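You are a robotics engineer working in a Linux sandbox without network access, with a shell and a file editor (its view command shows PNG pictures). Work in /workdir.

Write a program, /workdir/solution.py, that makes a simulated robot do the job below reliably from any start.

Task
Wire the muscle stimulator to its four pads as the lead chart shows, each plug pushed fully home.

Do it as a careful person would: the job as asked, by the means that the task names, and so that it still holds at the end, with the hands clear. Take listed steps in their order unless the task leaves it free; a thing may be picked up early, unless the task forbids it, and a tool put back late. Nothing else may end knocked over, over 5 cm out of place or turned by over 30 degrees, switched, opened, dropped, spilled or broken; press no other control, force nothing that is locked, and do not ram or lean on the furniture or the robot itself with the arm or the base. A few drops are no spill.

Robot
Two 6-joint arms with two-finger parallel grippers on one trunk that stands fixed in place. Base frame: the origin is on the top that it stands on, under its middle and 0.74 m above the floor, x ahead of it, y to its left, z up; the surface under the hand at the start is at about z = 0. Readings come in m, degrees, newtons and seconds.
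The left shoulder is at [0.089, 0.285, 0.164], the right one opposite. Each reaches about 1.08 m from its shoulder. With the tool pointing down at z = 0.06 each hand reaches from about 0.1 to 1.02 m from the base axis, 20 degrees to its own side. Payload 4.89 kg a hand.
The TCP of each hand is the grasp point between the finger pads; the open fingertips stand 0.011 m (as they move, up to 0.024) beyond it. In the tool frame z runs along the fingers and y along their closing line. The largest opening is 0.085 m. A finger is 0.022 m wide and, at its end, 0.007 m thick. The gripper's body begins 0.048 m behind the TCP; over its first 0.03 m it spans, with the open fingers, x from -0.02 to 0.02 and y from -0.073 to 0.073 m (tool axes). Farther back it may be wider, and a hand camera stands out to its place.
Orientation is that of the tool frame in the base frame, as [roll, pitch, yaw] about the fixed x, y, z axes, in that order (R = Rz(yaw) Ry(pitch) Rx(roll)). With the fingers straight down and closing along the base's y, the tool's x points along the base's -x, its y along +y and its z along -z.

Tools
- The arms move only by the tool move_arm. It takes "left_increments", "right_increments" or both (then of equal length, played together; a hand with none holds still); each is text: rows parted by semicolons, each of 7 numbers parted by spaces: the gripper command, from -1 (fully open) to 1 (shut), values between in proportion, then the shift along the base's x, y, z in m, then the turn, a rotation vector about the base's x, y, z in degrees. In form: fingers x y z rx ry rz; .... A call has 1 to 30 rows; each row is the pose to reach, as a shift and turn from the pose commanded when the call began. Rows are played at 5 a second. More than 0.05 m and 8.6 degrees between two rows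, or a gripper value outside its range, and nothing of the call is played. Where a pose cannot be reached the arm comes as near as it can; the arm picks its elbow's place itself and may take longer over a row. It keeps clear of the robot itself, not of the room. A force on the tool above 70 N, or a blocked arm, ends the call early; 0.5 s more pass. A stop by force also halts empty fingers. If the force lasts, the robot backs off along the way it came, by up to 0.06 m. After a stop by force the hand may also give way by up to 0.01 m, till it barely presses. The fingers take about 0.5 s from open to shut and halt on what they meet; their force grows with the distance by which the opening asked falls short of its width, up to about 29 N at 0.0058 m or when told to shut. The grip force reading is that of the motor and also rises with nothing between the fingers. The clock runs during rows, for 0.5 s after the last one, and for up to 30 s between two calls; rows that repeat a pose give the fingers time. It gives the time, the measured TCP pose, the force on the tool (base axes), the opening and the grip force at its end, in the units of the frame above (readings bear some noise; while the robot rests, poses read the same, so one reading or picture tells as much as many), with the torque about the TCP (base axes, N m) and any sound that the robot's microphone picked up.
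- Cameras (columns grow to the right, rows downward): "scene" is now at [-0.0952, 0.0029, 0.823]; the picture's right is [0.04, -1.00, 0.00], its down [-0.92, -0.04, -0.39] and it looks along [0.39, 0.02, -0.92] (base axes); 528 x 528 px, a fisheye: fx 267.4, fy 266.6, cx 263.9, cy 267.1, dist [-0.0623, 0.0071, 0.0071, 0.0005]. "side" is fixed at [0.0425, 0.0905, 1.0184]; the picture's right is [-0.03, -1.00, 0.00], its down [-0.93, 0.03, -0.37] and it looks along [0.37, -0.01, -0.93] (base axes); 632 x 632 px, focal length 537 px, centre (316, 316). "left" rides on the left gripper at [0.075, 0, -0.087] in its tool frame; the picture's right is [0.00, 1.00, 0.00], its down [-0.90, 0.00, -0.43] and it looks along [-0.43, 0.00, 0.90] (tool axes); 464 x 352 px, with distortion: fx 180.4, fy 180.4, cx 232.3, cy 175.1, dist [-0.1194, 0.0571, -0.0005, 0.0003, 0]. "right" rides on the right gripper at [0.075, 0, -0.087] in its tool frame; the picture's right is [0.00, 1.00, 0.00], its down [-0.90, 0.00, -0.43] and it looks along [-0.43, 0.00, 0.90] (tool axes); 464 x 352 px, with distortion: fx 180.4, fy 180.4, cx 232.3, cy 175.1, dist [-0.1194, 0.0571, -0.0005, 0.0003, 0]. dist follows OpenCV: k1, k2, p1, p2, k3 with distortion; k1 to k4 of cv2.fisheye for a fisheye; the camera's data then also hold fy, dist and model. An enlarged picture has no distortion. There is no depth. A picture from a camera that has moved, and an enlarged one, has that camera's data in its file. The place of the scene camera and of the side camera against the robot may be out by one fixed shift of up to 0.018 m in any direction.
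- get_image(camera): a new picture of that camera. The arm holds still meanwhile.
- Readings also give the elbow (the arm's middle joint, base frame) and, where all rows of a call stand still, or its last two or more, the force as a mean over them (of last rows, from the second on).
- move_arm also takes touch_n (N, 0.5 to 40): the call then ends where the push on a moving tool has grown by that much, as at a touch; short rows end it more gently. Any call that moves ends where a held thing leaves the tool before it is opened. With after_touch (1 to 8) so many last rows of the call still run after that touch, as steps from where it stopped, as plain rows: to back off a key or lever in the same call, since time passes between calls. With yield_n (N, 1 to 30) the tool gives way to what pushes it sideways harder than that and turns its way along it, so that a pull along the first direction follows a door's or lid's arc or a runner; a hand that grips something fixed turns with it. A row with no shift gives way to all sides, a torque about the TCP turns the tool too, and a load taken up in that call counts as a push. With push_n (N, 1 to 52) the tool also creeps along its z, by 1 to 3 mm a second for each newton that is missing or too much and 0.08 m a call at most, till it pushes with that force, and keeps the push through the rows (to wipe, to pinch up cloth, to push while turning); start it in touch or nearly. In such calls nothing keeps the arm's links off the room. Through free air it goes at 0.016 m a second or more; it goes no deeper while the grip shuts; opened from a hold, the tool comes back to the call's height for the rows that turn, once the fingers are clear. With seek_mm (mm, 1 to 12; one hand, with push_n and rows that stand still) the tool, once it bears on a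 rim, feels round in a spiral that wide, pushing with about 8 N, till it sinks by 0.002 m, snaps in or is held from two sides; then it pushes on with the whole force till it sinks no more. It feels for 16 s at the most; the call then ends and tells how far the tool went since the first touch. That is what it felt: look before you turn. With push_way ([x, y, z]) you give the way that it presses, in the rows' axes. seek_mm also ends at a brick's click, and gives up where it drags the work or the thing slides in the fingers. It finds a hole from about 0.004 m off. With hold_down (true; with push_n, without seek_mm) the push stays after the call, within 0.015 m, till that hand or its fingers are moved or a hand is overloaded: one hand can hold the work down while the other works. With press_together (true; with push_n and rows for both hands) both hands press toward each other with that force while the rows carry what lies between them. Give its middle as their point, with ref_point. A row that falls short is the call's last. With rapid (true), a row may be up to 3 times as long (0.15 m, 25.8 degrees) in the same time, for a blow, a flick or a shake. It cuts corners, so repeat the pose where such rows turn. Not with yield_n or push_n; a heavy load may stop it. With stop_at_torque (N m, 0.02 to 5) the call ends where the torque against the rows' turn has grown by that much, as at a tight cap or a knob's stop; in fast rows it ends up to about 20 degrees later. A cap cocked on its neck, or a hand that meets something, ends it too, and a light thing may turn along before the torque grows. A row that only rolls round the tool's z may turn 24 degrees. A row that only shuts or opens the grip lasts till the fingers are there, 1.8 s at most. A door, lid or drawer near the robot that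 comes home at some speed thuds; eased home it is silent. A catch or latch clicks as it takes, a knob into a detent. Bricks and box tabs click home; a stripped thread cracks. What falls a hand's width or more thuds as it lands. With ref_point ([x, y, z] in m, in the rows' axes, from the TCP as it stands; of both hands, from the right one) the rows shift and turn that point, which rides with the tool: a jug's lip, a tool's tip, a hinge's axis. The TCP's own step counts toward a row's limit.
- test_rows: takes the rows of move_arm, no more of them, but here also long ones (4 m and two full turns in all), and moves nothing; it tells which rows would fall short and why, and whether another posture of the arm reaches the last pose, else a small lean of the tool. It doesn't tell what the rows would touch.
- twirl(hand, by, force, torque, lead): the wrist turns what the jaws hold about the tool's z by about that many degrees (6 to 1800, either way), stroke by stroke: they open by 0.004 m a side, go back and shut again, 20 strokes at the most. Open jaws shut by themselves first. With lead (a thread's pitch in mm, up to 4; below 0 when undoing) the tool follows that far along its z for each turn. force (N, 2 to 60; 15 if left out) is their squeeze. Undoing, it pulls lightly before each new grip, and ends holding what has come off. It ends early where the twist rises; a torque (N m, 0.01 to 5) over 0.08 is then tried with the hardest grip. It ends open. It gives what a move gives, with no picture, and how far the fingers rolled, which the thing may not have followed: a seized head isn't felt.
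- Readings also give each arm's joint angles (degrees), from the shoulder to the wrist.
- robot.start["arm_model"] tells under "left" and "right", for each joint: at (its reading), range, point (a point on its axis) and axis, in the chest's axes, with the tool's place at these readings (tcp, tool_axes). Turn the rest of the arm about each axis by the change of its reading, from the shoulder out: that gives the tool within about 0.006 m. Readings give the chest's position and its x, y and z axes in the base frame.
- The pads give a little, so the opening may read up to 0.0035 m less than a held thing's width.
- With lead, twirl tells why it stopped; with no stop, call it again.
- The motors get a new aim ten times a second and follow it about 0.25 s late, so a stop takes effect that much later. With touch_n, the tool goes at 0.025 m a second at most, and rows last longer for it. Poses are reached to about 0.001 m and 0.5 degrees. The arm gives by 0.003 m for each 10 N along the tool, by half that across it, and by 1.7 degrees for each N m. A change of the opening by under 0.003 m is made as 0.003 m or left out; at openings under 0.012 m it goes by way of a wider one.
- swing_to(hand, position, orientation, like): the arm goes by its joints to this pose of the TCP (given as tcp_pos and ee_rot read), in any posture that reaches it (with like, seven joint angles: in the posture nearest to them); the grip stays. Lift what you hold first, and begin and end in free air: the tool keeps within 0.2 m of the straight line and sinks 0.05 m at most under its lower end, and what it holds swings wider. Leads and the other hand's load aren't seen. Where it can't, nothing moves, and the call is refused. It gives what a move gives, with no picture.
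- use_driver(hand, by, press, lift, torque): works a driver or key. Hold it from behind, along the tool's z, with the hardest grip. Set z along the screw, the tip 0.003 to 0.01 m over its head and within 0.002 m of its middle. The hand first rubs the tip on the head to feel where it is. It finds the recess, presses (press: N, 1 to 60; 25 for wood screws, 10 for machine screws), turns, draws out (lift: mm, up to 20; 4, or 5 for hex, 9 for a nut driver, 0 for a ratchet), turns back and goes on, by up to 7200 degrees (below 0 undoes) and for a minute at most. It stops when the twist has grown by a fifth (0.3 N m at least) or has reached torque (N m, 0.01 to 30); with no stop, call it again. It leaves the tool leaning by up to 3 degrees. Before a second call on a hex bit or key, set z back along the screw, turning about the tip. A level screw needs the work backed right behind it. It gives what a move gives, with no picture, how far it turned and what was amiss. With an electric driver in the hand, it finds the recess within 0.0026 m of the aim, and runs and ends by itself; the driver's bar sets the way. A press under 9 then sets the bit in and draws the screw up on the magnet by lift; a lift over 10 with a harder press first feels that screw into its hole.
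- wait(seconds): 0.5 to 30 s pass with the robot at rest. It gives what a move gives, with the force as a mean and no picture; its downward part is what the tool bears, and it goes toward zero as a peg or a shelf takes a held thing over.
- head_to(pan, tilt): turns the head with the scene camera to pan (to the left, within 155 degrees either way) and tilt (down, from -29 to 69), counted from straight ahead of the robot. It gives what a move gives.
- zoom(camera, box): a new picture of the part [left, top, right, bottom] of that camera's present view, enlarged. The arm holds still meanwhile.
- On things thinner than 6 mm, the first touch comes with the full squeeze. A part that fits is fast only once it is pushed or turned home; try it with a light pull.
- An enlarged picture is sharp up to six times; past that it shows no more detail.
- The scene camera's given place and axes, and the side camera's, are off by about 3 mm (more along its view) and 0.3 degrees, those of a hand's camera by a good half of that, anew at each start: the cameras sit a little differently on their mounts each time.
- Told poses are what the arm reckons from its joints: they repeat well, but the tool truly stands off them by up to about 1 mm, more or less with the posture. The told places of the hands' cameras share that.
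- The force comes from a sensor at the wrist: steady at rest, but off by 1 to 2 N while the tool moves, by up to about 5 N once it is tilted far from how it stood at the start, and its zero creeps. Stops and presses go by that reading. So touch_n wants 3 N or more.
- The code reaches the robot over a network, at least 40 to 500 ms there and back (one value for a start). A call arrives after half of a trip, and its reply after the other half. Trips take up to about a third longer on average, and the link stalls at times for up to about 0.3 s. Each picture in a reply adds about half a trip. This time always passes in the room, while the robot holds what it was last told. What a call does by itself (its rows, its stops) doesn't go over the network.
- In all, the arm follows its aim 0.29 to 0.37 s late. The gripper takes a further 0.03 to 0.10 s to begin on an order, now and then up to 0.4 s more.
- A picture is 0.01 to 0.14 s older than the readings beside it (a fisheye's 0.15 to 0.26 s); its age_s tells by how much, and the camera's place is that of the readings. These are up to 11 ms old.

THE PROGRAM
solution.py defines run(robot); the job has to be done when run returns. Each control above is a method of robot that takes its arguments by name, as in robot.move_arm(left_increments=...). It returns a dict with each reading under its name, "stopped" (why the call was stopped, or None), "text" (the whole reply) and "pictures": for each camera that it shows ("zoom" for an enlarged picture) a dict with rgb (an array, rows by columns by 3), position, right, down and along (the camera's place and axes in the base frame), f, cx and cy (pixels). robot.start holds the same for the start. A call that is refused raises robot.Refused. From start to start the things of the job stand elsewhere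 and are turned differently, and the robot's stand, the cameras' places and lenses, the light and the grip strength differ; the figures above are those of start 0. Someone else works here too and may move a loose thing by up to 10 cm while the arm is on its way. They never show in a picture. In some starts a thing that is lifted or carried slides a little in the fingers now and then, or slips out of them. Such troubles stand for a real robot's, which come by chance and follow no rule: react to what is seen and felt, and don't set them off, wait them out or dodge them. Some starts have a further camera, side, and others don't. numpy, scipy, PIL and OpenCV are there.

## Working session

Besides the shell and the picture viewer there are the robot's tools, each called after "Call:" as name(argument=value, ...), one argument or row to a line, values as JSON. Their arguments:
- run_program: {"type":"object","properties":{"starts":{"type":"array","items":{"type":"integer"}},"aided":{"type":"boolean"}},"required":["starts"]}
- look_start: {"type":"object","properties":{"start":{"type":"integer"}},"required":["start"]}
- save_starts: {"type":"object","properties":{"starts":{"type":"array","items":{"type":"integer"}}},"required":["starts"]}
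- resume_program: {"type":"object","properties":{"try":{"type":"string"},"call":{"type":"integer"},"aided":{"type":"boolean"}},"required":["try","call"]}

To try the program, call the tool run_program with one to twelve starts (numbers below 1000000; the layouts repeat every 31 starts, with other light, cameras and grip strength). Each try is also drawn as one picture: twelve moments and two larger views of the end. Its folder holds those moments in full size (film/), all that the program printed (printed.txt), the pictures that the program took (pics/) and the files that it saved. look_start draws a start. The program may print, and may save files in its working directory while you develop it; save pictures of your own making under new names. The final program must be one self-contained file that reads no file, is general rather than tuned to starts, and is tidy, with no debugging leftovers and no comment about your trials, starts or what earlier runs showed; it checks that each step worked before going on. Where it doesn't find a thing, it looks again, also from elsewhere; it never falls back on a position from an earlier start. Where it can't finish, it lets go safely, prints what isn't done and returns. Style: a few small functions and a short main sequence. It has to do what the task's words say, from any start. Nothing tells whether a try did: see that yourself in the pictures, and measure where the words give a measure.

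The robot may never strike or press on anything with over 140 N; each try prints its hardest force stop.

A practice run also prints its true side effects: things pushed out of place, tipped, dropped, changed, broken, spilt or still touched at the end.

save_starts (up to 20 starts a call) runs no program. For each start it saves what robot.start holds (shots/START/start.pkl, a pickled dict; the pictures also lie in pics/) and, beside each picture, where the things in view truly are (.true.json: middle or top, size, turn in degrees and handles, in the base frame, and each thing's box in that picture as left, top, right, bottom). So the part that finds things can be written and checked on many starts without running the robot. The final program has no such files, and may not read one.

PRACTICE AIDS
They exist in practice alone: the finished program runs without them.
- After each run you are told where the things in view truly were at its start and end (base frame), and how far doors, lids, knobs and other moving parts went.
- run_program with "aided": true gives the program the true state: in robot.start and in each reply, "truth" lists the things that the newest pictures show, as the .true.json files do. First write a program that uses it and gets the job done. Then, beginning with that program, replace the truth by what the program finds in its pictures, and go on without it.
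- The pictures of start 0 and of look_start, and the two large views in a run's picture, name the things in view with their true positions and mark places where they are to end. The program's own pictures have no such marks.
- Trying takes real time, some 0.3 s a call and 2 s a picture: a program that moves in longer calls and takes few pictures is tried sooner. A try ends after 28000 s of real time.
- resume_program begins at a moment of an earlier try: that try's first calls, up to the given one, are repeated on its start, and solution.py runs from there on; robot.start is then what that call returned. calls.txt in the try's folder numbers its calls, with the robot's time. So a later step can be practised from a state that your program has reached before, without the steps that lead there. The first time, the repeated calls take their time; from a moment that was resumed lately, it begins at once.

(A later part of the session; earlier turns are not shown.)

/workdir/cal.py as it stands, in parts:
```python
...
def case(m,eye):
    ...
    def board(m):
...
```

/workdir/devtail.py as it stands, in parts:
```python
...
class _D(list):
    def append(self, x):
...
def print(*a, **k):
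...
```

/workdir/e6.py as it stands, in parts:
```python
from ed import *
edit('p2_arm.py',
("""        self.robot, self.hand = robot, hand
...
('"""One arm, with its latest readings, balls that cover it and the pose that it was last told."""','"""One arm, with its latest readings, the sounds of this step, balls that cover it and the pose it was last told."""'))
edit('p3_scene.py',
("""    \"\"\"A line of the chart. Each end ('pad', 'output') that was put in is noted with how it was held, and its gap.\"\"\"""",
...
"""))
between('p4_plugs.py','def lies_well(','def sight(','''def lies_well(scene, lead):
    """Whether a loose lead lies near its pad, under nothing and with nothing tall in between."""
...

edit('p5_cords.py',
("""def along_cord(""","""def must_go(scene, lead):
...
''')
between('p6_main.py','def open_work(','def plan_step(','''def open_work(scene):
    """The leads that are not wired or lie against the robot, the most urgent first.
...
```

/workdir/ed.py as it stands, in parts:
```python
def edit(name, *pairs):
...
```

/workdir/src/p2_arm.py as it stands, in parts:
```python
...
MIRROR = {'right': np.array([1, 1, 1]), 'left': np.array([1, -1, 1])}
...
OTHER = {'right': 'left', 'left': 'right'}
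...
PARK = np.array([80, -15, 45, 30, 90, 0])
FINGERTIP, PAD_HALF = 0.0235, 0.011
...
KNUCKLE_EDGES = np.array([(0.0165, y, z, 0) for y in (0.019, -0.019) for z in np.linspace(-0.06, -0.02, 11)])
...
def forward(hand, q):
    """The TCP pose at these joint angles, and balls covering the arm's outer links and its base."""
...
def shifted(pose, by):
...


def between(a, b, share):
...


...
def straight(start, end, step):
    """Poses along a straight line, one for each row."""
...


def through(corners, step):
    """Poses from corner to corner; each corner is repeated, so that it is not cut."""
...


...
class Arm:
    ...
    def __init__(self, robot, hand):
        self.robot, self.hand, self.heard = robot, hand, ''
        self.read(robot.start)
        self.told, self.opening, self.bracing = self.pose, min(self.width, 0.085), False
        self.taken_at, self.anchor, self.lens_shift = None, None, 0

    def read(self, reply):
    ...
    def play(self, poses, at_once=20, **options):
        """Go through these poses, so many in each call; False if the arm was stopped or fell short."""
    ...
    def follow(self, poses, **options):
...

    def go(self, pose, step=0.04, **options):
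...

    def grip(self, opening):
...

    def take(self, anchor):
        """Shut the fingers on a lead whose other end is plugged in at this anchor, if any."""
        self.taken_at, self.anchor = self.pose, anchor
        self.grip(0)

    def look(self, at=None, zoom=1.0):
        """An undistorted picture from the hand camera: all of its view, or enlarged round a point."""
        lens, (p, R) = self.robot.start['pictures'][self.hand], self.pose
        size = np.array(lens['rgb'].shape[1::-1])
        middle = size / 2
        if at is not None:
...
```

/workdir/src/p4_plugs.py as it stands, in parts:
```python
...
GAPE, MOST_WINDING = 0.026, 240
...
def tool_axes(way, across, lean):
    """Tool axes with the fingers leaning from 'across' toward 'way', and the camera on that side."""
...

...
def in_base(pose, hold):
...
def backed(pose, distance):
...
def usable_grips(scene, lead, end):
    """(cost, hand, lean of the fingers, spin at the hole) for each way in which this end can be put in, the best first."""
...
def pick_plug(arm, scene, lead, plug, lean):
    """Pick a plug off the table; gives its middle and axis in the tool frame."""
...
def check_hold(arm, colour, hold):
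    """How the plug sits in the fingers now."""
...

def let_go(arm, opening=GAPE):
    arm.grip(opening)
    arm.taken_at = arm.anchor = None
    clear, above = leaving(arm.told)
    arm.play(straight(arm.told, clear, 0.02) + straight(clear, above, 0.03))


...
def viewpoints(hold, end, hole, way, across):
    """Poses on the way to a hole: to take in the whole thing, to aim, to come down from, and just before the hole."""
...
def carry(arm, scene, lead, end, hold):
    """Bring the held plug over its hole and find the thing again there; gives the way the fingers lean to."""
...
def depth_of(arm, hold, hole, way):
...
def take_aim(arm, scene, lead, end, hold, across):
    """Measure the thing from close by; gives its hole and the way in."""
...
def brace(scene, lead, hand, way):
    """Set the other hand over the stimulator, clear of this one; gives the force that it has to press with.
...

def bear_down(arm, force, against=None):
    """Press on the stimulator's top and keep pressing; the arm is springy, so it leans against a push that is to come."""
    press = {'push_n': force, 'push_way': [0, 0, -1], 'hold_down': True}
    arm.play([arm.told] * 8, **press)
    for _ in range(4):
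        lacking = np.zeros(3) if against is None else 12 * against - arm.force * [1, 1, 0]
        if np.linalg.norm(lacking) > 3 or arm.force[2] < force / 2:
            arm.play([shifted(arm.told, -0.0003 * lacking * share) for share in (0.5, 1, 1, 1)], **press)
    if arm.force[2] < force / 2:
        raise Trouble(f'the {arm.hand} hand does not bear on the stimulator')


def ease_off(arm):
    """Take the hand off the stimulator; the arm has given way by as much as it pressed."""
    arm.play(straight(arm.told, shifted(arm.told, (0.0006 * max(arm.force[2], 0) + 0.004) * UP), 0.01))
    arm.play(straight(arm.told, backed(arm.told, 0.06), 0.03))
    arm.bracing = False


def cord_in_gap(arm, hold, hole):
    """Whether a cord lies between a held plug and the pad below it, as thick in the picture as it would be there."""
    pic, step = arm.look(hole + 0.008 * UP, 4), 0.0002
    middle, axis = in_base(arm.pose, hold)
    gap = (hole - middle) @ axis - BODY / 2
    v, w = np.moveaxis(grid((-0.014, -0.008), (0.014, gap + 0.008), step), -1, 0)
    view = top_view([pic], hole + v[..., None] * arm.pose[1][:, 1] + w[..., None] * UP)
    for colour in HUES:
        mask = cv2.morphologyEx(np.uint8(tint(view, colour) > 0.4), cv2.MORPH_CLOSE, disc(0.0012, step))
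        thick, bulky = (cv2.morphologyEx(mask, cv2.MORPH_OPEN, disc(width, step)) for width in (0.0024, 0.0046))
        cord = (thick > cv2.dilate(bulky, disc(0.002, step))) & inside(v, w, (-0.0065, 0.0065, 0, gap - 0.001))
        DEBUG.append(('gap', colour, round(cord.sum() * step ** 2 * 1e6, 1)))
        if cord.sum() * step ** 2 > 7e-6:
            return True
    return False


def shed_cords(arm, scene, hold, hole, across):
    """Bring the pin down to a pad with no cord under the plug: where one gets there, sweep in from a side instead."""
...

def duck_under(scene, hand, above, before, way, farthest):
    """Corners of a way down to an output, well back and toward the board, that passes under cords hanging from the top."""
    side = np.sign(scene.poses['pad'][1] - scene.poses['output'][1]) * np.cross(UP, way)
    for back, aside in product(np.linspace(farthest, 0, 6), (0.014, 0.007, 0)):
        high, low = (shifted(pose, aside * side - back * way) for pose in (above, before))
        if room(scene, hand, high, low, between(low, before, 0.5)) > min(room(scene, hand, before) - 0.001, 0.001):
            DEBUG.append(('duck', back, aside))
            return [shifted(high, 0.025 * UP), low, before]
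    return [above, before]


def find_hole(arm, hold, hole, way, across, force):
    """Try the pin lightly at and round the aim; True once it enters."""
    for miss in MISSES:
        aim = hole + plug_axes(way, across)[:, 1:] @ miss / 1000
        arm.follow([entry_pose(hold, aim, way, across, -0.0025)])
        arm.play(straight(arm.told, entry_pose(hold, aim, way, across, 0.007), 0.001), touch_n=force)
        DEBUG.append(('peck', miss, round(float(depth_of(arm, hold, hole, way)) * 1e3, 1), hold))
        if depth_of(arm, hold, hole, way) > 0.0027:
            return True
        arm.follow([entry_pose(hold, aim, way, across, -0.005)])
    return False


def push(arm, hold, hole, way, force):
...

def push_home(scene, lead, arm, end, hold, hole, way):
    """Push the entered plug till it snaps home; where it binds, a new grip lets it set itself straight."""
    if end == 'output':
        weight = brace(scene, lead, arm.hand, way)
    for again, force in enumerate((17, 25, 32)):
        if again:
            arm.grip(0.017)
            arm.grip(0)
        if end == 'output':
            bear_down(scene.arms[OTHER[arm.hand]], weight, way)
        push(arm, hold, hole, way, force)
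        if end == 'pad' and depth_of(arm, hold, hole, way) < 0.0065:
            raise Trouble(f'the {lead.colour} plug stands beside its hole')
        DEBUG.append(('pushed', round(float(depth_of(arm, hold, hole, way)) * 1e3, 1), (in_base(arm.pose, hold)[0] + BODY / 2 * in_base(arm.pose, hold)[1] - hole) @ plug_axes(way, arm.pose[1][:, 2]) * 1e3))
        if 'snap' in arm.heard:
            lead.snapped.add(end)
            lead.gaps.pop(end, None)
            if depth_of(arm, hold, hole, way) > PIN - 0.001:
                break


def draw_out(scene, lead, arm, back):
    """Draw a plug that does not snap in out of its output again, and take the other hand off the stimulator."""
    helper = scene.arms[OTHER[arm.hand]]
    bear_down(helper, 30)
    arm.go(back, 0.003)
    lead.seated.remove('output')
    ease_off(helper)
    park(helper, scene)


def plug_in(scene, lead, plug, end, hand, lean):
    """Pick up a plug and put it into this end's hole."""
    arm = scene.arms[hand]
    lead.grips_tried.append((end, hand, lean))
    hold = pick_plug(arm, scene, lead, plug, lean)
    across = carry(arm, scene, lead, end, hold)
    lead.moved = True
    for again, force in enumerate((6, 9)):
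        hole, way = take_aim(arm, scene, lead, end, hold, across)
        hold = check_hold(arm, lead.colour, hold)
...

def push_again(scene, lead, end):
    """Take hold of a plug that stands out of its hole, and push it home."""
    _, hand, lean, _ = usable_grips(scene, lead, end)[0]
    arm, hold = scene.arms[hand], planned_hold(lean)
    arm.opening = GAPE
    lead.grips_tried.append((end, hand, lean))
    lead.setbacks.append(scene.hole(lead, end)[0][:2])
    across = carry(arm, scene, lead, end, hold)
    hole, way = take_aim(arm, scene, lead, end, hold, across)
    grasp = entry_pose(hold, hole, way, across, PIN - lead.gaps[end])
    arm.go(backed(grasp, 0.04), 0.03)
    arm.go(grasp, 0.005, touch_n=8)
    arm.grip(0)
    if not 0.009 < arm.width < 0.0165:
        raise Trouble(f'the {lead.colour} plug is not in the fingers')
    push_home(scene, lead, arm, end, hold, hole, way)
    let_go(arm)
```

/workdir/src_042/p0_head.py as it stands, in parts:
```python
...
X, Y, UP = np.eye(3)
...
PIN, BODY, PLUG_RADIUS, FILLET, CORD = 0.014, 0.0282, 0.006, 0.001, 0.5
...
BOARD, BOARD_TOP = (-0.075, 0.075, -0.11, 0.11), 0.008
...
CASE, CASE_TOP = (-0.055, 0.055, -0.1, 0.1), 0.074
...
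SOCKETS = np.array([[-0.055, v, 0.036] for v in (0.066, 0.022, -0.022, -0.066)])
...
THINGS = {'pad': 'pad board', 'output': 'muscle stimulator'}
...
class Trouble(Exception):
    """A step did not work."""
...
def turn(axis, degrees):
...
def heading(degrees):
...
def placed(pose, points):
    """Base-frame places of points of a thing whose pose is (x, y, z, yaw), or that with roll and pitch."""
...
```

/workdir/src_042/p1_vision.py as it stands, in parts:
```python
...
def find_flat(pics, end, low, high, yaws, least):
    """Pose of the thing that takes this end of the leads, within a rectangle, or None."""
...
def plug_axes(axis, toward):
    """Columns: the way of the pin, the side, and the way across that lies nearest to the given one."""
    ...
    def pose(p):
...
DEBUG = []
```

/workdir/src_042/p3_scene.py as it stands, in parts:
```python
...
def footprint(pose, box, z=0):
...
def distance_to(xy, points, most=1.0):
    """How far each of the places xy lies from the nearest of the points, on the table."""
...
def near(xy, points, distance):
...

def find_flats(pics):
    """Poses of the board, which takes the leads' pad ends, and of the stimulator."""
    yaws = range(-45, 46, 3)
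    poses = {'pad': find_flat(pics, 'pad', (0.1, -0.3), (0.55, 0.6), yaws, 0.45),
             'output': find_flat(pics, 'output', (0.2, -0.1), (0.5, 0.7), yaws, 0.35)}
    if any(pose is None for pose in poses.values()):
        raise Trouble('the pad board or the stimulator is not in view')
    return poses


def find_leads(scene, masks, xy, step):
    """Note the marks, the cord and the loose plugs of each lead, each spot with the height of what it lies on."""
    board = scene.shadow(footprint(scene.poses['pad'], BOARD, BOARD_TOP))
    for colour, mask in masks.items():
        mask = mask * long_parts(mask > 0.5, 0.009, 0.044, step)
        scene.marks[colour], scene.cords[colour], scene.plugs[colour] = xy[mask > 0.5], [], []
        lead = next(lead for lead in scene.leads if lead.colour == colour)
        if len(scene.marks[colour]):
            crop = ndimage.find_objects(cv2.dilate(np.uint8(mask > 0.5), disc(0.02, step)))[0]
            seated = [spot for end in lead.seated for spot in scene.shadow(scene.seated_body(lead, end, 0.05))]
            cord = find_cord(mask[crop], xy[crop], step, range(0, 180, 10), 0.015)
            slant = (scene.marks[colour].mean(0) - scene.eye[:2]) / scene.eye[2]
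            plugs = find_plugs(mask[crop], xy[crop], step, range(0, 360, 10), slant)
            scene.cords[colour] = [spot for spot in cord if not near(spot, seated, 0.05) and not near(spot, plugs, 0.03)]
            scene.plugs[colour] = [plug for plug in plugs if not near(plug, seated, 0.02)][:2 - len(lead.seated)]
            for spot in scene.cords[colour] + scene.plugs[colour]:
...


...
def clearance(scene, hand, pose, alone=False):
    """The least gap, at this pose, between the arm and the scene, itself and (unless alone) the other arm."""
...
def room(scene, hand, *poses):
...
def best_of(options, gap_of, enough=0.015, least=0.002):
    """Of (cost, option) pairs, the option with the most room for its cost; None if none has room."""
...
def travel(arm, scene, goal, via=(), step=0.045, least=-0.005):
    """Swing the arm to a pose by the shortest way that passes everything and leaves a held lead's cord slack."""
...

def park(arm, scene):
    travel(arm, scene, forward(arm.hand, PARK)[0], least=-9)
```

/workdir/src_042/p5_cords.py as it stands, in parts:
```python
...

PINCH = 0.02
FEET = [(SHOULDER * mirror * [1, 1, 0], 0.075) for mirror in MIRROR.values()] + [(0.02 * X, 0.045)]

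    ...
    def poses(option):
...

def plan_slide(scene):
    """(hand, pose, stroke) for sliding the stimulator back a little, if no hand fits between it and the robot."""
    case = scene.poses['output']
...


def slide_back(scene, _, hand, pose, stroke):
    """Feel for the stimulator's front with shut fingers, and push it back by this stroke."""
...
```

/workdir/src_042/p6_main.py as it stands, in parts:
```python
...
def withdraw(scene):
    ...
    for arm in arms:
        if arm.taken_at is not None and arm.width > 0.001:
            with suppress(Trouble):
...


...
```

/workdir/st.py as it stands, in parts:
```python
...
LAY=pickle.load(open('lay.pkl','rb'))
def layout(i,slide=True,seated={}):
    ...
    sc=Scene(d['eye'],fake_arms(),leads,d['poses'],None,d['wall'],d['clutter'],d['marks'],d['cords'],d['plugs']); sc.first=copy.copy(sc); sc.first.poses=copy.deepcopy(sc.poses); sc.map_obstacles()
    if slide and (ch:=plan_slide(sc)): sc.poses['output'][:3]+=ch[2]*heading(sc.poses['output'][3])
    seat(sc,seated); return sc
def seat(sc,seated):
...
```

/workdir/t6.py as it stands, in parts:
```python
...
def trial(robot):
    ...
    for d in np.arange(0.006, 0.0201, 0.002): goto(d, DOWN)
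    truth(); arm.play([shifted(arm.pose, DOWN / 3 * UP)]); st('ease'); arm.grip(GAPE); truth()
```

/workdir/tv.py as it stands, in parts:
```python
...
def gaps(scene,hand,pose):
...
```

```bash
cd /workdir && cat > q.py <<'EOF'
from ed import *
between('p4_plugs.py','def bear_down','def cord_in_gap','''def bear_down(arm, force, against=None):
    """Press on the stimulator's top and keep pressing; the arm is springy, so it leans against a push that is to come."""
    press = {'push_n': force, 'push_way': [0, 0, -1], 'hold_down': True}
    arm.play([arm.told] * 8, **press)
    for attempt in range(6):
        lacking = np.zeros(3) if against is None else 12 * against - arm.force * [1, 1, 0]
        if arm.force[2] < force / 2:
            arm.play([arm.told] * 8, **press)
        elif np.linalg.norm(lacking) > 3 and attempt < 4:
            arm.play([shifted(arm.told, -0.0003 * lacking * share) for share in (0.5, 1, 1, 1)], **press)
        else:
            return
    raise Trouble(f'the {arm.hand} hand does not bear on the stimulator')


def ease_off(arm):
    """Take the hand off the stimulator; the arm has given way by as much as it pressed."""
    arm.play(straight(arm.told, shifted(arm.told, (0.0006 * max(arm.force[2], 0) + 0.004) * UP), 0.01))
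    arm.play(straight(arm.told, backed(arm.told, 0.06), 0.03))
    arm.bracing = False


''')
between('p4_plugs.py','def duck_under','def find_hole','''def duck_under(scene, hand, above, before, way, wide):
    """Corners of a way down to an output, a little back, that passes under cords hanging from the top.

    The wide way is farther back and toward the board.
    """
    side = np.sign(scene.poses['pad'][1] - scene.poses['output'][1]) * np.cross(UP, way)
    for back, aside in product(np.linspace(0.042 if wide else 0.012, 0, 7), (0.014 * wide, 0)):
        high, low = (shifted(pose, aside * side - back * way) for pose in (above, before))
        if room(scene, hand, high, low, between(low, before, 0.5)) > min(room(scene, hand, before), 0.004):
            DEBUG.append(('duck', back, aside))
            return [shifted(high, 0.025 * UP), low, before]
    return [above, before]


''')
between('p4_plugs.py','def push_home','def push_again','''def push_home(scene, lead, arm, end, hold, hole, way):
    """Push the entered plug till it snaps home; where it binds, a new grip lets it set itself straight."""
    helper = scene.arms[OTHER[arm.hand]]
    weight = brace(scene, lead, arm.hand, way) if end == 'output' else 0
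    for again, force in enumerate((17, 25, 32)):
        if again:
            arm.grip(0.017)
            arm.grip(0)
        if weight:
            bear_down(helper, weight, way)
        push(arm, hold, hole, way, force)
        if end == 'pad' and depth_of(arm, hold, hole, way) < 0.0065:
            raise Trouble(f'the {lead.colour} plug stands beside its hole')
        DEBUG.append(('pushed', round(float(depth_of(arm, hold, hole, way)) * 1e3, 1), (in_base(arm.pose, hold)[0] + BODY / 2 * in_base(arm.pose, hold)[1] - hole) @ plug_axes(way, arm.pose[1][:, 2]) * 1e3))
        if 'snap' in arm.heard:
            lead.snapped.add(end)
            lead.gaps.pop(end, None)
            if depth_of(arm, hold, hole, way) > PIN - 0.001:
                break
    if weight:
        ease_off(helper)
        retire(helper, scene)


def approach(arm, scene, end, hold, hole, way, across, again):
    """Bring the held plug before its hole; gives the corners of the way that it came."""
    corners = viewpoints(hold, end, hole, way, across)[2:]
    if end == 'output':
        ducked = duck_under(scene, arm.hand, *corners, way, again)
        if arm.play(through([arm.told, *ducked], 0.02)):
            return ducked
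    arm.follow(through([arm.told, *corners], 0.03))
    if end == 'pad':
        shed_cords(arm, scene, hold, hole, across)
    return corners


def leave_output(arm, corners):
    """Let go of a plug in its output and go back the way that the hand came, so that no cord catches on it."""
    arm.grip(GAPE)
    arm.taken_at = arm.anchor = None
    arm.play(through([arm.told, *(backed(pose, 0.016) for pose in [arm.told, *corners[::-1]])], 0.02))


def plug_in(scene, lead, plug, end, hand, lean):
    """Pick up a plug and put it into this end's hole. A plug that does not snap into an output is drawn out again once."""
    arm = scene.arms[hand]
    lead.grips_tried.append((end, hand, lean))
    hold = pick_plug(arm, scene, lead, plug, lean)
    across = carry(arm, scene, lead, end, hold)
    lead.moved = True
    for again, force in enumerate((6, 9)):
        hole, way = take_aim(arm, scene, lead, end, hold, across)
        hold = check_hold(arm, lead.colour, hold)
        corners = approach(arm, scene, end, hold, hole, way, across, again)
        if find_hole(arm, hold, hole, way, across, force):
            lead.seated.add(end)
            arm.docked = end == 'output'
            push_home(scene, lead, arm, end, hold, hole, way)
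            if end in lead.snapped or end == 'pad' or again:
                lead.tries = 0
                return let_go(arm) if end == 'pad' else leave_output(arm, corners)
            arm.go(corners[-1], 0.003)
            arm.docked = False
            lead.seated.remove(end)
        arm.follow(through([arm.told, *corners[::-1]], 0.025))
    raise Trouble(f'the {lead.colour} plug does not enter its hole')


''')
edit('p4_plugs.py',
("""def let_go(arm, opening=GAPE):
    arm.grip(opening)
    arm.taken_at = arm.anchor = None
""","""def let_go(arm, opening=GAPE):
    arm.release(opening)
"""),
("""    arm.grip(GAPE)
    arm.taken_at = arm.anchor = None
    arm.play(through""","""    arm.release(GAPE)
    arm.play(through"""))
edit('p2_arm.py',
("""        self.taken_at, self.anchor, self.lens_shift = None, None, 0
""","""        self.taken_at, self.anchor, self.docked, self.lens_shift = None, None, False, 0
"""),
("""        self.grip(0)

""","""        self.grip(0)

    def release(self, opening):
        self.grip(opening)
        self.taken_at, self.anchor, self.docked = None, None, False

"""))
edit('p3_scene.py',
("""def park(arm, scene):
    travel(arm, scene, forward(arm.hand, PARK)[0], least=-9)
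""",'''def rise(arm, scene):
    """Raise the hand from among the wired cords. One that has caught on it is felt, and slackened till it drops off."""
    for roll in (0, 0, 20, -40, 0):
        p, R = arm.told
        lift, floor = max(0.26 - p[2], 0), min(clearance(scene, arm.hand, arm.told), 0) - 0.002
        tops = [(p + share * lift * (UP + ahead * X), turn(R[:, 0], roll) @ R)
                for share, ahead in product((1, 0.7, 0.4), (0, 0.3, 0.7))]
        top = next((top for top in tops if room(scene, arm.hand, *straight(arm.told, top, 0.02)) > floor), None)
        if top is None or lift < 0.02 or arm.play(straight(arm.told, top, 0.005), 30, touch_n=3.5) or not arm.stopped:
            return
        DEBUG.append(('caught', arm.told[0]))
        arm.play(straight(arm.told, between(arm.told, (p, R), min(0.04 / max(arm.told[0][2] - p[2], 0.001), 1)), 0.01))


def retire(arm, scene):
    """Take an empty hand to where it parks."""
    if any(lead.seated for lead in scene.leads):
        rise(arm, scene)
    travel(arm, scene, forward(arm.hand, PARK)[0], least=-9)
'''),
("""    yaws = range(-45, 46, 3)
    poses""","""    yaws = range(-reach, reach + 1, 3)
    poses"""),
("def find_flats(pics):","def find_flats(pics, reach=45):"))
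edit('p5_cords.py',("        park(helper, scene)","        retire(helper, scene)"))
edit('p6_main.py',("                park(arm, scene)","                retire(arm, scene)"),
("if arm.taken_at is not None and arm.width > 0.001:","if arm.taken_at is not None and arm.width > 0.001 and not arm.docked:"))
EOF
python q.py; grep -n "park(" src/*.py; grep -n "def find_flat" -A32 src/p1_vision.py
```

```text
108:def find_flat(pics, end, low, high, yaws, least):
109-    """Pose of the thing that takes this end of the leads, within a rectangle, or None."""
110-    template, z = (board_template, BOARD_TOP) if end == 'pad' else (case_template, CASE_TOP)
111-    step = 0.002
112-    xy = grid(np.subtract(low, 0.1), np.add(high, 0.1), step)
113-    score, yaw = match(contrast(top_view(pics, at_height(xy, z)), step), step, template, 0.11, yaws)
114-    DEBUG.append((end, round(score.max(), 2)))
115-    return next(iter(peaks(score, yaw, xy, least, 9)), None)
116-
117-
118-def lead_mask(log, colour, step):
119-    """Soft mask of a colour, cut at half of its local strength so that shade and blur do not matter."""
120-    strength = cv2.morphologyEx(tint(log, colour), cv2.MORPH_CLOSE, disc(0.003, step))
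121-    nearby = cv2.dilate(strength, disc(0.009, step))
122-    mask = np.clip((strength / np.maximum(nearby, 0.45) - 0.35) / 0.3, 0, 1) * (nearby > 0.38)
123-    bulky = cv2.morphologyEx(np.uint8(strength > 0.25), cv2.MORPH_OPEN, disc(0.032, step))
124-    return mask * (1 - cv2.dilate(bulky, disc(0.012, step)))
125-
126-
127-def find_plugs(mask, xy, step, yaws, slant=(0, 0)):
128-    """Poses of the plugs that lie in a mask: the middle of the body, and the way the pin points."""
129-    thick = cv2.morphologyEx(mask, cv2.MORPH_OPEN, disc(0.007 * np.hypot(1, np.hypot(*slant)), step))
130-    score, yaw = match((mask + thick) / 2, step, plug_template, 0.033, yaws, slant)
131-    return peaks(score * (score == cv2.dilate(score, disc(0.02, step))), yaw, xy, 0.6, 0.01)
132-
133-
134-def find_cord(mask, xy, step, yaws, apart):
135-    """Poses along a cord, wherever it runs with none of its own colour close by."""
136-    score, yaw = match(mask, step, cord_template, 0.016, yaws)
137-    return peaks(score, yaw, xy, 0.4, apart)
138-
139-
140-# ---------------------------------------------------------------- reading
```

```bash
cd /workdir && cat > q.py <<'EOF'
import glob,re
for f in sorted(glob.glob('runs/0[34]*/log.txt')):
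    L=open(f).read().split('\n'); W=[i for i,l in enumerate(L) if "'work'" in l]+[len(L)]
    for k,(a,b) in enumerate(zip(W,W[1:]),1):
        if 'slide_back' in L[a]:
            print(f,L[a][40:])
            for l in L[a:b]:
                if ' slide_back' in l: print('  ',l[:150])
            print('   ',[l for l in L[b:] if "'flat'" in l and re.search(r'\[ ?0\.[23]\d* *, +0\.[345]',l)][:1])
EOF
python q.py
```

```text
runs/030_start14/log.txt  'slide_back', array([0.332, 0.442, 0.   , 3.   ]), (np.float64(0.01811943300038296),))
   26 t52 slide_back<take_step<run r [0.2346 0.4194 0.043 ] [-130, -3, -1] F [1.8, -0.6, 0.2] w 0.0 31.3   
   27 t56 slide_back<take_step<run r [0.2641 0.4212 0.0425] [-130, -3, -1] F [1.2, -0.7, 0.2] w 0.0 31.9   row 12 (right hand): TOUCH; the
   28 t58 slide_back<take_step<run r [0.2794 0.4226 0.0434] [-130, -3, 0] F [-7.8, -1.4, -0.2] w 0.0 31.1   
    ["    ('flat', np.float64(0.83), array([ 0.346 ,  0.4425,  0.0016,  5.8533, -0.0524,  0.1823]))"]
runs/030_start5/log.txt slide_back', array([0.318, 0.398, 0.   , 3.   ]), (np.float64(0.03300000000000003),))
   27 t58 slide_back<take_step<run r [0.2208 0.376  0.0422] [-130, -3, -1] F [0.4, -0.8, 1.3] w 0.0 24.1   
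   28 t61 slide_back<take_step<run r [0.2478 0.3772 0.0422] [-130, -3, -1] F [-0.4, -0.4, 1.3] w 0.0 24.0   row 11 (right hand): TOUCH; the
   29 t64 slide_back<take_step<run r [0.2785 0.3793 0.0461] [-130, -3, 0] F [-11.6, -2.1, 3.5] w 0.0 19.9   
    ["    ('flat', np.float64(1.0), array([ 0.3495,  0.4012,  0.0015,  4.7146, -0.0675,  0.0076]))"]
runs/030_start6/log.txt  'slide_back', array([ 0.294,  0.49 ,  0.   , -3.   ]), (np.float64(0.03300000000000003),))
   28 t61 slide_back<take_step<run l [0.1972 0.5125 0.0431] [130, -4, 1] F [3.4, 2.4, 4.0] w 0.0 27.0   
   29 t64 slide_back<take_step<run l [0.2257 0.5112 0.0423] [130, -4, 1] F [4.2, 3.0, 3.5] w 0.0 27.0   row 12 (left hand): TOUCH; the 
   30 t68 slide_back<take_step<run l [0.2574 0.5094 0.0465] [130, -3, 0] F [-8.6, 3.7, 5.0] w 0.0 27.2   
    ["    ('flat', np.float64(1.0), array([ 0.3233,  0.488 ,  0.0025, -4.1197,  0.1753, -0.1028]))"]
runs/033_start14/log.txt  'slide_back', array([0.332, 0.44 , 0.   , 3.   ]), (np.float64(0.018224104912868837),))
   61 t157 slide_back<take_step<run r [0.2349 0.4175 0.0424] [-130, -3, -1] F [1.8, -1.0, 1.2] w 0.0 33.3   
   62 t160 slide_back<take_step<run r [0.2643 0.4192 0.0422] [-130, -3, -1] F [0.5, -0.5, 0.5] w 0.0 33.2   row 12 (right hand): TOUCH; the
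   63 t162 slide_back<take_step<run r [0.2786 0.4201 0.0447] [-130, -3, 0] F [-11.3, -0.9, 1.1] w 0.0 32.1   
    ["    ('flat', np.float64(1.0), array([ 0.3458,  0.4369,  0.0015,  4.573 , -0.0382, -0.0044]))"]
runs/033_start20/log.txt slide_back', array([0.286, 0.446, 0.   , 6.   ]), (np.float64(0.028264640978537144),))
   27 t56 slide_back<take_step<run r [0.1982 0.419  0.0421] [-130, -3, 2] F [0.9, 0.0, 1.3] w 0.0 23.4   
   28 t59 slide_back<take_step<run r [0.2209 0.4223 0.0426] [-130, -3, 2] F [-0.5, 0.1, 0.9] w 0.0 23.0   row 10 (right hand): TOUCH; the
   29 t62 slide_back<take_step<run r [0.2466 0.4248 0.0458] [-130, -3, 3] F [-10.8, -1.6, 1.4] w 0.0 18.8   
    ["    ('flat', np.float64(1.0), array([ 0.3142,  0.4498,  0.0016,  7.6083, -0.0075, -0.0036]))"]
runs/034_start14/log.txt  'slide_back', array([0.332, 0.44 , 0.   , 3.   ]), (np.float64(0.018224104912868837),))
   61 t158 slide_back<take_step<run r [0.2347 0.4175 0.0427] [-130, -3, -1] F [1.4, -1.0, 0.5] w 0.0 32.9   
   62 t161 slide_back<take_step<run r [0.264  0.4195 0.0423] [-130, -3, -1] F [1.2, -0.9, 0.5] w 0.0 33.3   row 12 (right hand): TOUCH; the
   63 t163 slide_back<take_step<run r [0.279  0.42   0.0447] [-130, -3, 0] F [-9.6, 1.0, 1.2] w 0.0 32.9   
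    ["    ('flat', np.float64(1.0), array([ 0.3461,  0.4384,  0.0021,  4.8166, -0.051 , -0.1048]))"]
runs/034_start20/log.txt slide_back', array([0.286, 0.446, 0.   , 9.   ]), (np.float64(0.03300000000000003),))
   27 t56 slide_back<take_step<run r [0.1918 0.4134 0.0423] [-130, -3, 5] F [0.8, 0.4, 1.4] w 0.0 23.8   
   28 t60 slide_back<take_step<run r [0.2194 0.4185 0.043 ] [-130, -3, 5] F [0.7, 0.3, 0.6] w 0.0 23.1   row 12 (right hand): TOUCH; the
   29 t63 slide_back<take_step<run r [0.2488 0.4237 0.0467] [-130, -3, 6] F [-11.5, -1.8, 2.9] w 0.0 18.5   
    ["    ('flat', np.float64(1.0), array([ 0.3134,  0.4487, -0.0018, 10.9169,  0.0512, -0.1703]))"]
runs/035_start14/log.txt , 'slide_back', array([0.332, 0.44 , 0.   , 3.   ]), (np.float64(0.018224104912868837),))
   80 t200 slide_back<take_step<run r [0.2345 0.4177 0.042 ] [-130, -3, -1] F [1.2, -0.6, 0.7] w 0.0 33.3   
   81 t203 slide_back<take_step<run r [0.2642 0.4195 0.0423] [-130, -3, -1] F [1.4, -1.0, 0.4] w 0.0 32.5   row 12 (right hand): TOUCH; the
   82 t205 slide_back<take_step<run r [0.2785 0.4201 0.0446] [-130, -3, 0] F [-11.8, -1.5, 2.4] w 0.0 30.7   
    ["    ('flat', np.float64(1.0), array([ 0.3463,  0.4399,  0.0008,  4.6729, -0.0697,  0.0583]))"]
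runs/035_start20/log.txt slide_back', array([0.286, 0.446, 0.   , 6.   ]), (np.float64(0.028264640978537144),))
   27 t56 slide_back<take_step<run r [0.1915 0.4172 0.0425] [-120, -3, 2] F [1.0, -0.2, 1.6] w 0.0 24.0   
   28 t59 slide_back<take_step<run r [0.2114 0.4193 0.0416] [-120, -2, 2] F [0.8, 0.6, 1.3] w 0.0 23.6   row 9 (right hand): the arm was blocked; the com
   29 t62 slide_back<take_step<run r [0.2336 0.4239 0.0471] [-120, -2, 2] F [-9.2, -1.1, 2.5] w 0.0 19.1   
    ["    ('flat', np.float64(1.0), array([ 0.2996,  0.4473, -0.002 ,  7.4471,  0.0912, -0.1771]))"]
runs/042_start16/log.txt slide_back', array([ 0.33 ,  0.392,  0.   , -3.   ]), (np.float64(0.02875026555875379),))
   29 t54 slide_back<take_step<run r [0.2332 0.3825 0.0597] [-140, 0, -3] F [0.9, -2.3, -0.7] w 0.0 30.3   
   30 t57 slide_back<take_step<run r [0.258  0.3807 0.0597] [-140, 0, -3] F [1.9, -1.6, -1.3] w 0.0 30.4   row 10 (right hand): TOUCH; the
   31 t60 slide_back<take_step<run r [0.2838 0.3793 0.0636] [-140, 0, -3] F [-10.2, -4.1, 0.0] w 0.0 27.9   
    ["    ('flat', np.float64(1.0), array([ 0.3541,  0.3898, -0.0018,  2.4163,  0.1413,  0.1584]))"]
runs/042_start51/log.txt slide_back', array([0.286, 0.444, 0.   , 6.   ]), (np.float64(0.03300000000000003),))
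   29 t52 slide_back<take_step<run r [0.1928 0.4136 0.0539] [-120, 0, 6] F [-0.6, 0.1, 0.8] w 0.0 32.6   
   30 t54 slide_back<take_step<run r [0.2169 0.4167 0.054 ] [-120, 0, 6] F [-1.1, 0.5, 0.4] w 0.0 32.7   row 10 (right hand): TOUCH; the
   31 t58 slide_back<take_step<run r [0.2457 0.4196 0.0574] [-120, 0, 7] F [-12.8, -2.7, 1.6] w 0.0 30.7   
    ["    ('flat', np.float64(1.0), array([ 0.3116,  0.4493, -0.0012, 13.481 , -0.0641, -0.049 ]))"]
```

```bash
cd /workdir && cat > q.py <<'EOF'
from st import *
def slid(case, v, stroke):
    turning = -stroke * v / (0.075 ** 2 + v ** 2)
    return case + np.r_[(stroke + turning * v) * heading(case[3]), np.degrees(turning)]
for i in map(int,sys.argv[1:]):
  base=layout(i,False); case=base.poses['output'].copy()
  blockers=np.vstack([base.clutter,footprint(base.poses['pad'],BOARD)[:,:2]])
  for v in (None,0.04,0.02,0,-0.02):
    sc=layout(i,False); s=0
    if v is not None:
        s=max([0]+[s for s in np.arange(0.01,0.0501,0.005) if distance_to(footprint(slid(case,v,s),CASE),blockers).min()>0.005 and np.linalg.norm(slid(case,v,s)[:2]-case[:2])<0.042 and distance_to(footprint(slid(case,v,s*0.6),CASE),blockers).min()>0.005])
        sc.poses['output']=slid(case,v,s)
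    row=[]; t0=time.time(); tot=0
    for l in sc.leads:
        seat(sc,{m.colour:('pad','output') for m in sc.leads if m is not l}|{l.colour:('pad',)})
        try: g=usable_grips(sc,l,'output'); row.append(' '.join(f'{h[0]}{le}:{c*1e3:.0f}' for c,h,le,s in g[:2])); tot+=g[0][0]
        except Trouble: row.append('NONE'); tot+=0.04
    print(i,v,round(s,3),sc.poses['output'][[0,1,3]].round(3).tolist(),f'sum {tot*1e3:.0f} t{time.time()-t0:.0f}',' | '.join(row),flush=True)
EOF
(python q.py 20 5 19 > a.txt &  python q.py 14 6 11 > b.txt; wait); cat a.txt b.txt
```

```text
20 None 0 [0.286, 0.446, 6.0] sum 100 t7 l-20:10 l-12:13 | NONE | NONE | l-5:10 r-20:13
20 0.04 0.05 [0.325, 0.45, -9.86] sum 27 t6 l7:1 l16:4 | l-5:9 l-20:9 | l-20:9 r-20:12 | l-12:8 r-20:9
20 0.02 0.04 [0.323, 0.45, -1.608] sum 29 t6 l-5:4 l7:4 | l-20:9 | l-20:9 r-20:13 | l-5:6 r-5:11
20 0 0.025 [0.311, 0.449, 6.0] sum 41 t6 l-20:8 l-12:10 | l-20:12 | l-20:10 r-20:13 | r-20:11 r-5:14
20 -0.02 0.02 [0.305, 0.448, 9.804] sum 62 t7 l-20:13 | r-5:27 | r-20:13 | r-12:10 r-20:12
5 None 0 [0.312, 0.4, 3.0] sum 34 t8 l-20:12 | l-20:11 r-20:13 | r-5:9 l-20:9 | l7:2 r7:2
5 0.04 0.05 [0.351, 0.402, -12.86] sum 21 t7 l7:1 l-5:4 | l-5:7 l-12:8 | l-12:8 l-20:9 | r-5:4 l-5:5
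5 0.02 0.04 [0.349, 0.402, -4.608] sum 24 t7 l-5:4 l7:6 | l-12:8 l-20:9 | l-12:8 r-5:9 | l7:4 r-5:4
5 0 0.04 [0.352, 0.402, 3.0] sum 21 t7 l-12:6 l-20:7 | l-12:8 l-20:9 | r7:6 l-12:8 | r7:1 l7:2
5 -0.02 0.04 [0.349, 0.402, 10.608] sum 25 t7 l-20:9 l-12:10 | l-12:8 l-20:9 | r16:7 r-5:7 | r7:1 r16:2
19 None 0 [0.306, 0.352, 0.0] sum 25 t10 l-20:11 r-5:12 | r-5:8 r7:9 | r7:5 r16:7 | l7:1 r7:1
19 0.04 0.05 [0.345, 0.352, -15.86] sum 20 t11 l7:4 l-5:4 | l-12:8 r-12:8 | r-5:6 r7:7 | r7:2 l7:4
19 0.02 0.04 [0.343, 0.352, -7.608] sum 18 t11 l-12:6 l-20:7 | l-12:8 r-12:8 | r7:4 r-5:6 | r7:1 l7:2
19 0 0.04 [0.346, 0.352, 0.0] sum 14 t10 l-20:7 l-12:8 | r7:5 r-5:7 | r7:3 r16:6 | r7:0 l7:1
19 -0.02 0.04 [0.343, 0.352, 7.608] sum 11 t10 r7:8 l-12:8 | r7:3 r16:7 | r7:1 l7:3 | r7:0 l7:0
14 None 0 [0.334, 0.442, 3.0] sum 28 t6 l-5:7 l-12:8 | l-20:9 l-12:11 | l-12:8 l-20:9 | r-5:4 r-12:6
14 0.04 0.03 [0.357, 0.443, -6.516] sum 22 t5 l7:0 l16:3 | l-5:6 l-12:8 | l-5:8 l-12:9 | r-5:7 r-12:8
14 0.02 0.02 [0.353, 0.443, -0.804] sum 22 t5 l7:2 l-5:7 | l-5:7 l-12:8 | l-12:8 r-12:10 | r-5:4 r-12:9
14 0 0.015 [0.349, 0.443, 3.0] sum 27 t5 l7:6 l-5:6 | l-12:8 l-20:9 | l-12:8 l-20:9 | r-5:5 r7:6
14 -0.02 0.01 [0.343, 0.442, 4.902] sum 29 t6 l-5:7 l-12:8 | l-20:9 l-12:9 | l-12:8 l-20:9 | r-5:4 r7:6
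6 None 0 [0.302, 0.492, -3.0] sum 63 t6 l7:1 l16:3 | l-20:9 l-12:11 | NONE | r-20:13 r-12:14
6 0.04 0.05 [0.341, 0.49, -18.86] sum 18 t4 l7:0 l16:1 | l7:0 l16:2 | l7:7 l-5:7 | l-12:12 l-20:13
6 0.02 0.04 [0.339, 0.49, -10.608] sum 27 t5 l16:3 l7:6 | l7:7 l-5:7 | l-5:8 l-20:9 | r-20:9 l-20:13
6 0 0.04 [0.342, 0.49, -3.0] sum 22 t5 l7:0 l16:2 | l-5:6 l7:6 | l-20:9 l-12:9 | r-12:7 r-20:10
6 -0.02 0.04 [0.339, 0.49, 4.608] sum 23 t5 l7:1 l-5:4 | l-12:8 l-5:8 | l-20:9 l-12:9 | r-5:4 r-20:11
11 None 0 [0.336, 0.396, 0.0] sum 20 t9 l-12:6 l-20:7 | l-12:8 r-5:9 | r7:5 l-12:8 | r7:1 l7:2
11 0.04 0.05 [0.375, 0.396, -15.86] sum 9 t9 l7:0 l16:2 | l7:1 l-5:5 | l-5:5 r-5:6 | r7:2 r-5:4
11 0.02 0.04 [0.373, 0.396, -7.608] sum 11 t10 l7:1 l-5:4 | l-5:5 r-5:8 | l-5:5 r7:6 | r7:1 l7:4
11 0 0.04 [0.376, 0.396, 0.0] sum 13 t9 l-5:4 l7:5 | l-5:5 r-5:7 | r7:3 l-5:5 | r7:0 l7:2
11 -0.02 0.04 [0.373, 0.396, 7.608] sum 10 t9 l-5:5 l-12:6 | l-5:5 r7:6 | r7:1 r16:3 | r7:0 r16:1
```

```bash
cd /workdir && cat > q.py <<'EOF'
from ed import *
between('p5_cords.py','def plan_slide','def slide_back','''def slid(case, aside, stroke):
    """Where a push on the stimulator's front, this far left of its middle, takes it."""
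    turning = -stroke * aside / (GYRATION ** 2 + aside ** 2)
    return case + np.r_[(stroke + turning * aside) * heading(case[3]), np.degrees(turning)]


def plan_slide(scene):
    """(hand, pose, stroke) for sliding the stimulator back a little, if no hand fits between it and the robot.

    The push is beside its middle, so that its outer end, which has nothing behind it, goes farthest.
    """
    case, aside = scene.poses['output'], 0.02 * np.sign(scene.poses['output'][1] - scene.poses['pad'][1])
    blockers = np.vstack([scene.clutter, footprint(scene.poses['pad'], BOARD)[:, :2]])
    wanted = 0.248 - distance_to(placed(case, SOCKETS), [foot for foot, _ in FEET]).min()
    strokes = [stroke for stroke in np.linspace(0.02, 0.04, 5)
               if stroke < wanted and near(slid(case, aside, stroke), [scene.first.poses['output']], 0.042)
               and not near(footprint(slid(case, aside, stroke), CASE), blockers, 0.003).any()]
    if not strokes:
        return None
    way, options = heading(case[3]), []
    for hand, lean, tilt, before in product(MIRROR, (12, 0), range(-60, 61, 10), (0.03, 0.022, 0.012)):
        R = tool_axes(way, turn(way, tilt) @ -UP, lean)
        front, height = ([PAD_HALF, 0, FINGERTIP], 0.042) if lean else (KNUCKLE_EDGES[-1, :3] * [1, 0, 1], 0.06)
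        pose = placed(case, [CASE[0] - before, aside, height]) - R @ front, R
        options.append((abs(tilt) / 20000 - lean / 3000 - before / 2, (hand, pose, max(strokes))))
    return best_of(options, lambda option: room(scene, option[0], option[1], backed(option[1], 0.06)), least=-0.005)


''')
edit('p5_cords.py',("PINCH = 0.02\n","PINCH, GYRATION = 0.02, 0.075\n"))
edit('p3_scene.py',("def find_flats(pics, reach=45):","def find_flats(pics):"))
between('p3_scene.py',"    yaws = range(-reach, reach + 1, 3)","def find_leads",'''    poses = {}
    for end, low, high, least in ('pad', (0.1, -0.3), (0.55, 0.6), 0.45), ('output', (0.2, -0.1), (0.5, 0.7), 0.35):
        found = (find_flat(pics, end, low, high, range(-most, most + 1, 3), least) for most in (45, 87))
        poses[end] = next((pose for pose in found if pose is not None), None)
        if poses[end] is None:
            raise Trouble(f'the {THINGS[end]} is not in view')
    return poses


''')
EOF
python q.py; cat > q.py <<'EOF'
from st import *
for i in sorted(LAY):
    sc=layout(i,False); ch=plan_slide(sc)
    if ch: print(i,sc.poses['output'].round(3).tolist(),ch[0],ch[1][0].round(3).tolist(),Rotation.from_matrix(ch[1][1]).as_euler('xyz',degrees=True).round(),ch[2],round(room(sc,ch[0],ch[1]),4))
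EOF
python q.py; sed -i "s/sc.poses\['output'\]\[:3\]+=ch\[2\]\*heading(sc.poses\['output'\]\[3\])/sc.poses['output']=slid(sc.poses['output'],0.02,ch[2])/" st.py
```

```text
5 [0.312, 0.4, 0.0, 3.0] right [0.209, 0.43, 0.047] [-130.    0.    3.] 0.04 0.003
6 [0.302, 0.492, 0.0, -3.0] left [0.203, 0.535, 0.052] [119.  -6.   7.] 0.04 0.0256
7 [0.338, 0.396, 0.0, 0.0] right [0.237, 0.431, 0.047] [-130.    0.    0.] 0.02 0.0103
11 [0.336, 0.396, 0.0, 0.0] right [0.235, 0.431, 0.047] [-130.    0.    0.] 0.025 0.0094
14 [0.334, 0.442, 0.0, 3.0] right [0.231, 0.472, 0.047] [-130.    0.    3.] 0.02 0.0022
19 [0.306, 0.352, 0.0, 0.0] left [0.205, 0.354, 0.052] [-119.   -6.  -10.] 0.04 0.0098
20 [0.286, 0.446, 0.0, 6.0] right [0.199, 0.474, 0.05] [-120.    0.    6.] 0.04 -0.0029
```

```bash
cd /workdir && sed -i 's/wanted = 0.248 -/wanted = 0.245 -/' src/p5_cords.py && ./build.sh && rm -rf src_045 && cp -r src src_045 && python -m pyflakes solution.py 2>/dev/null | head
```

```text
(no output)
```

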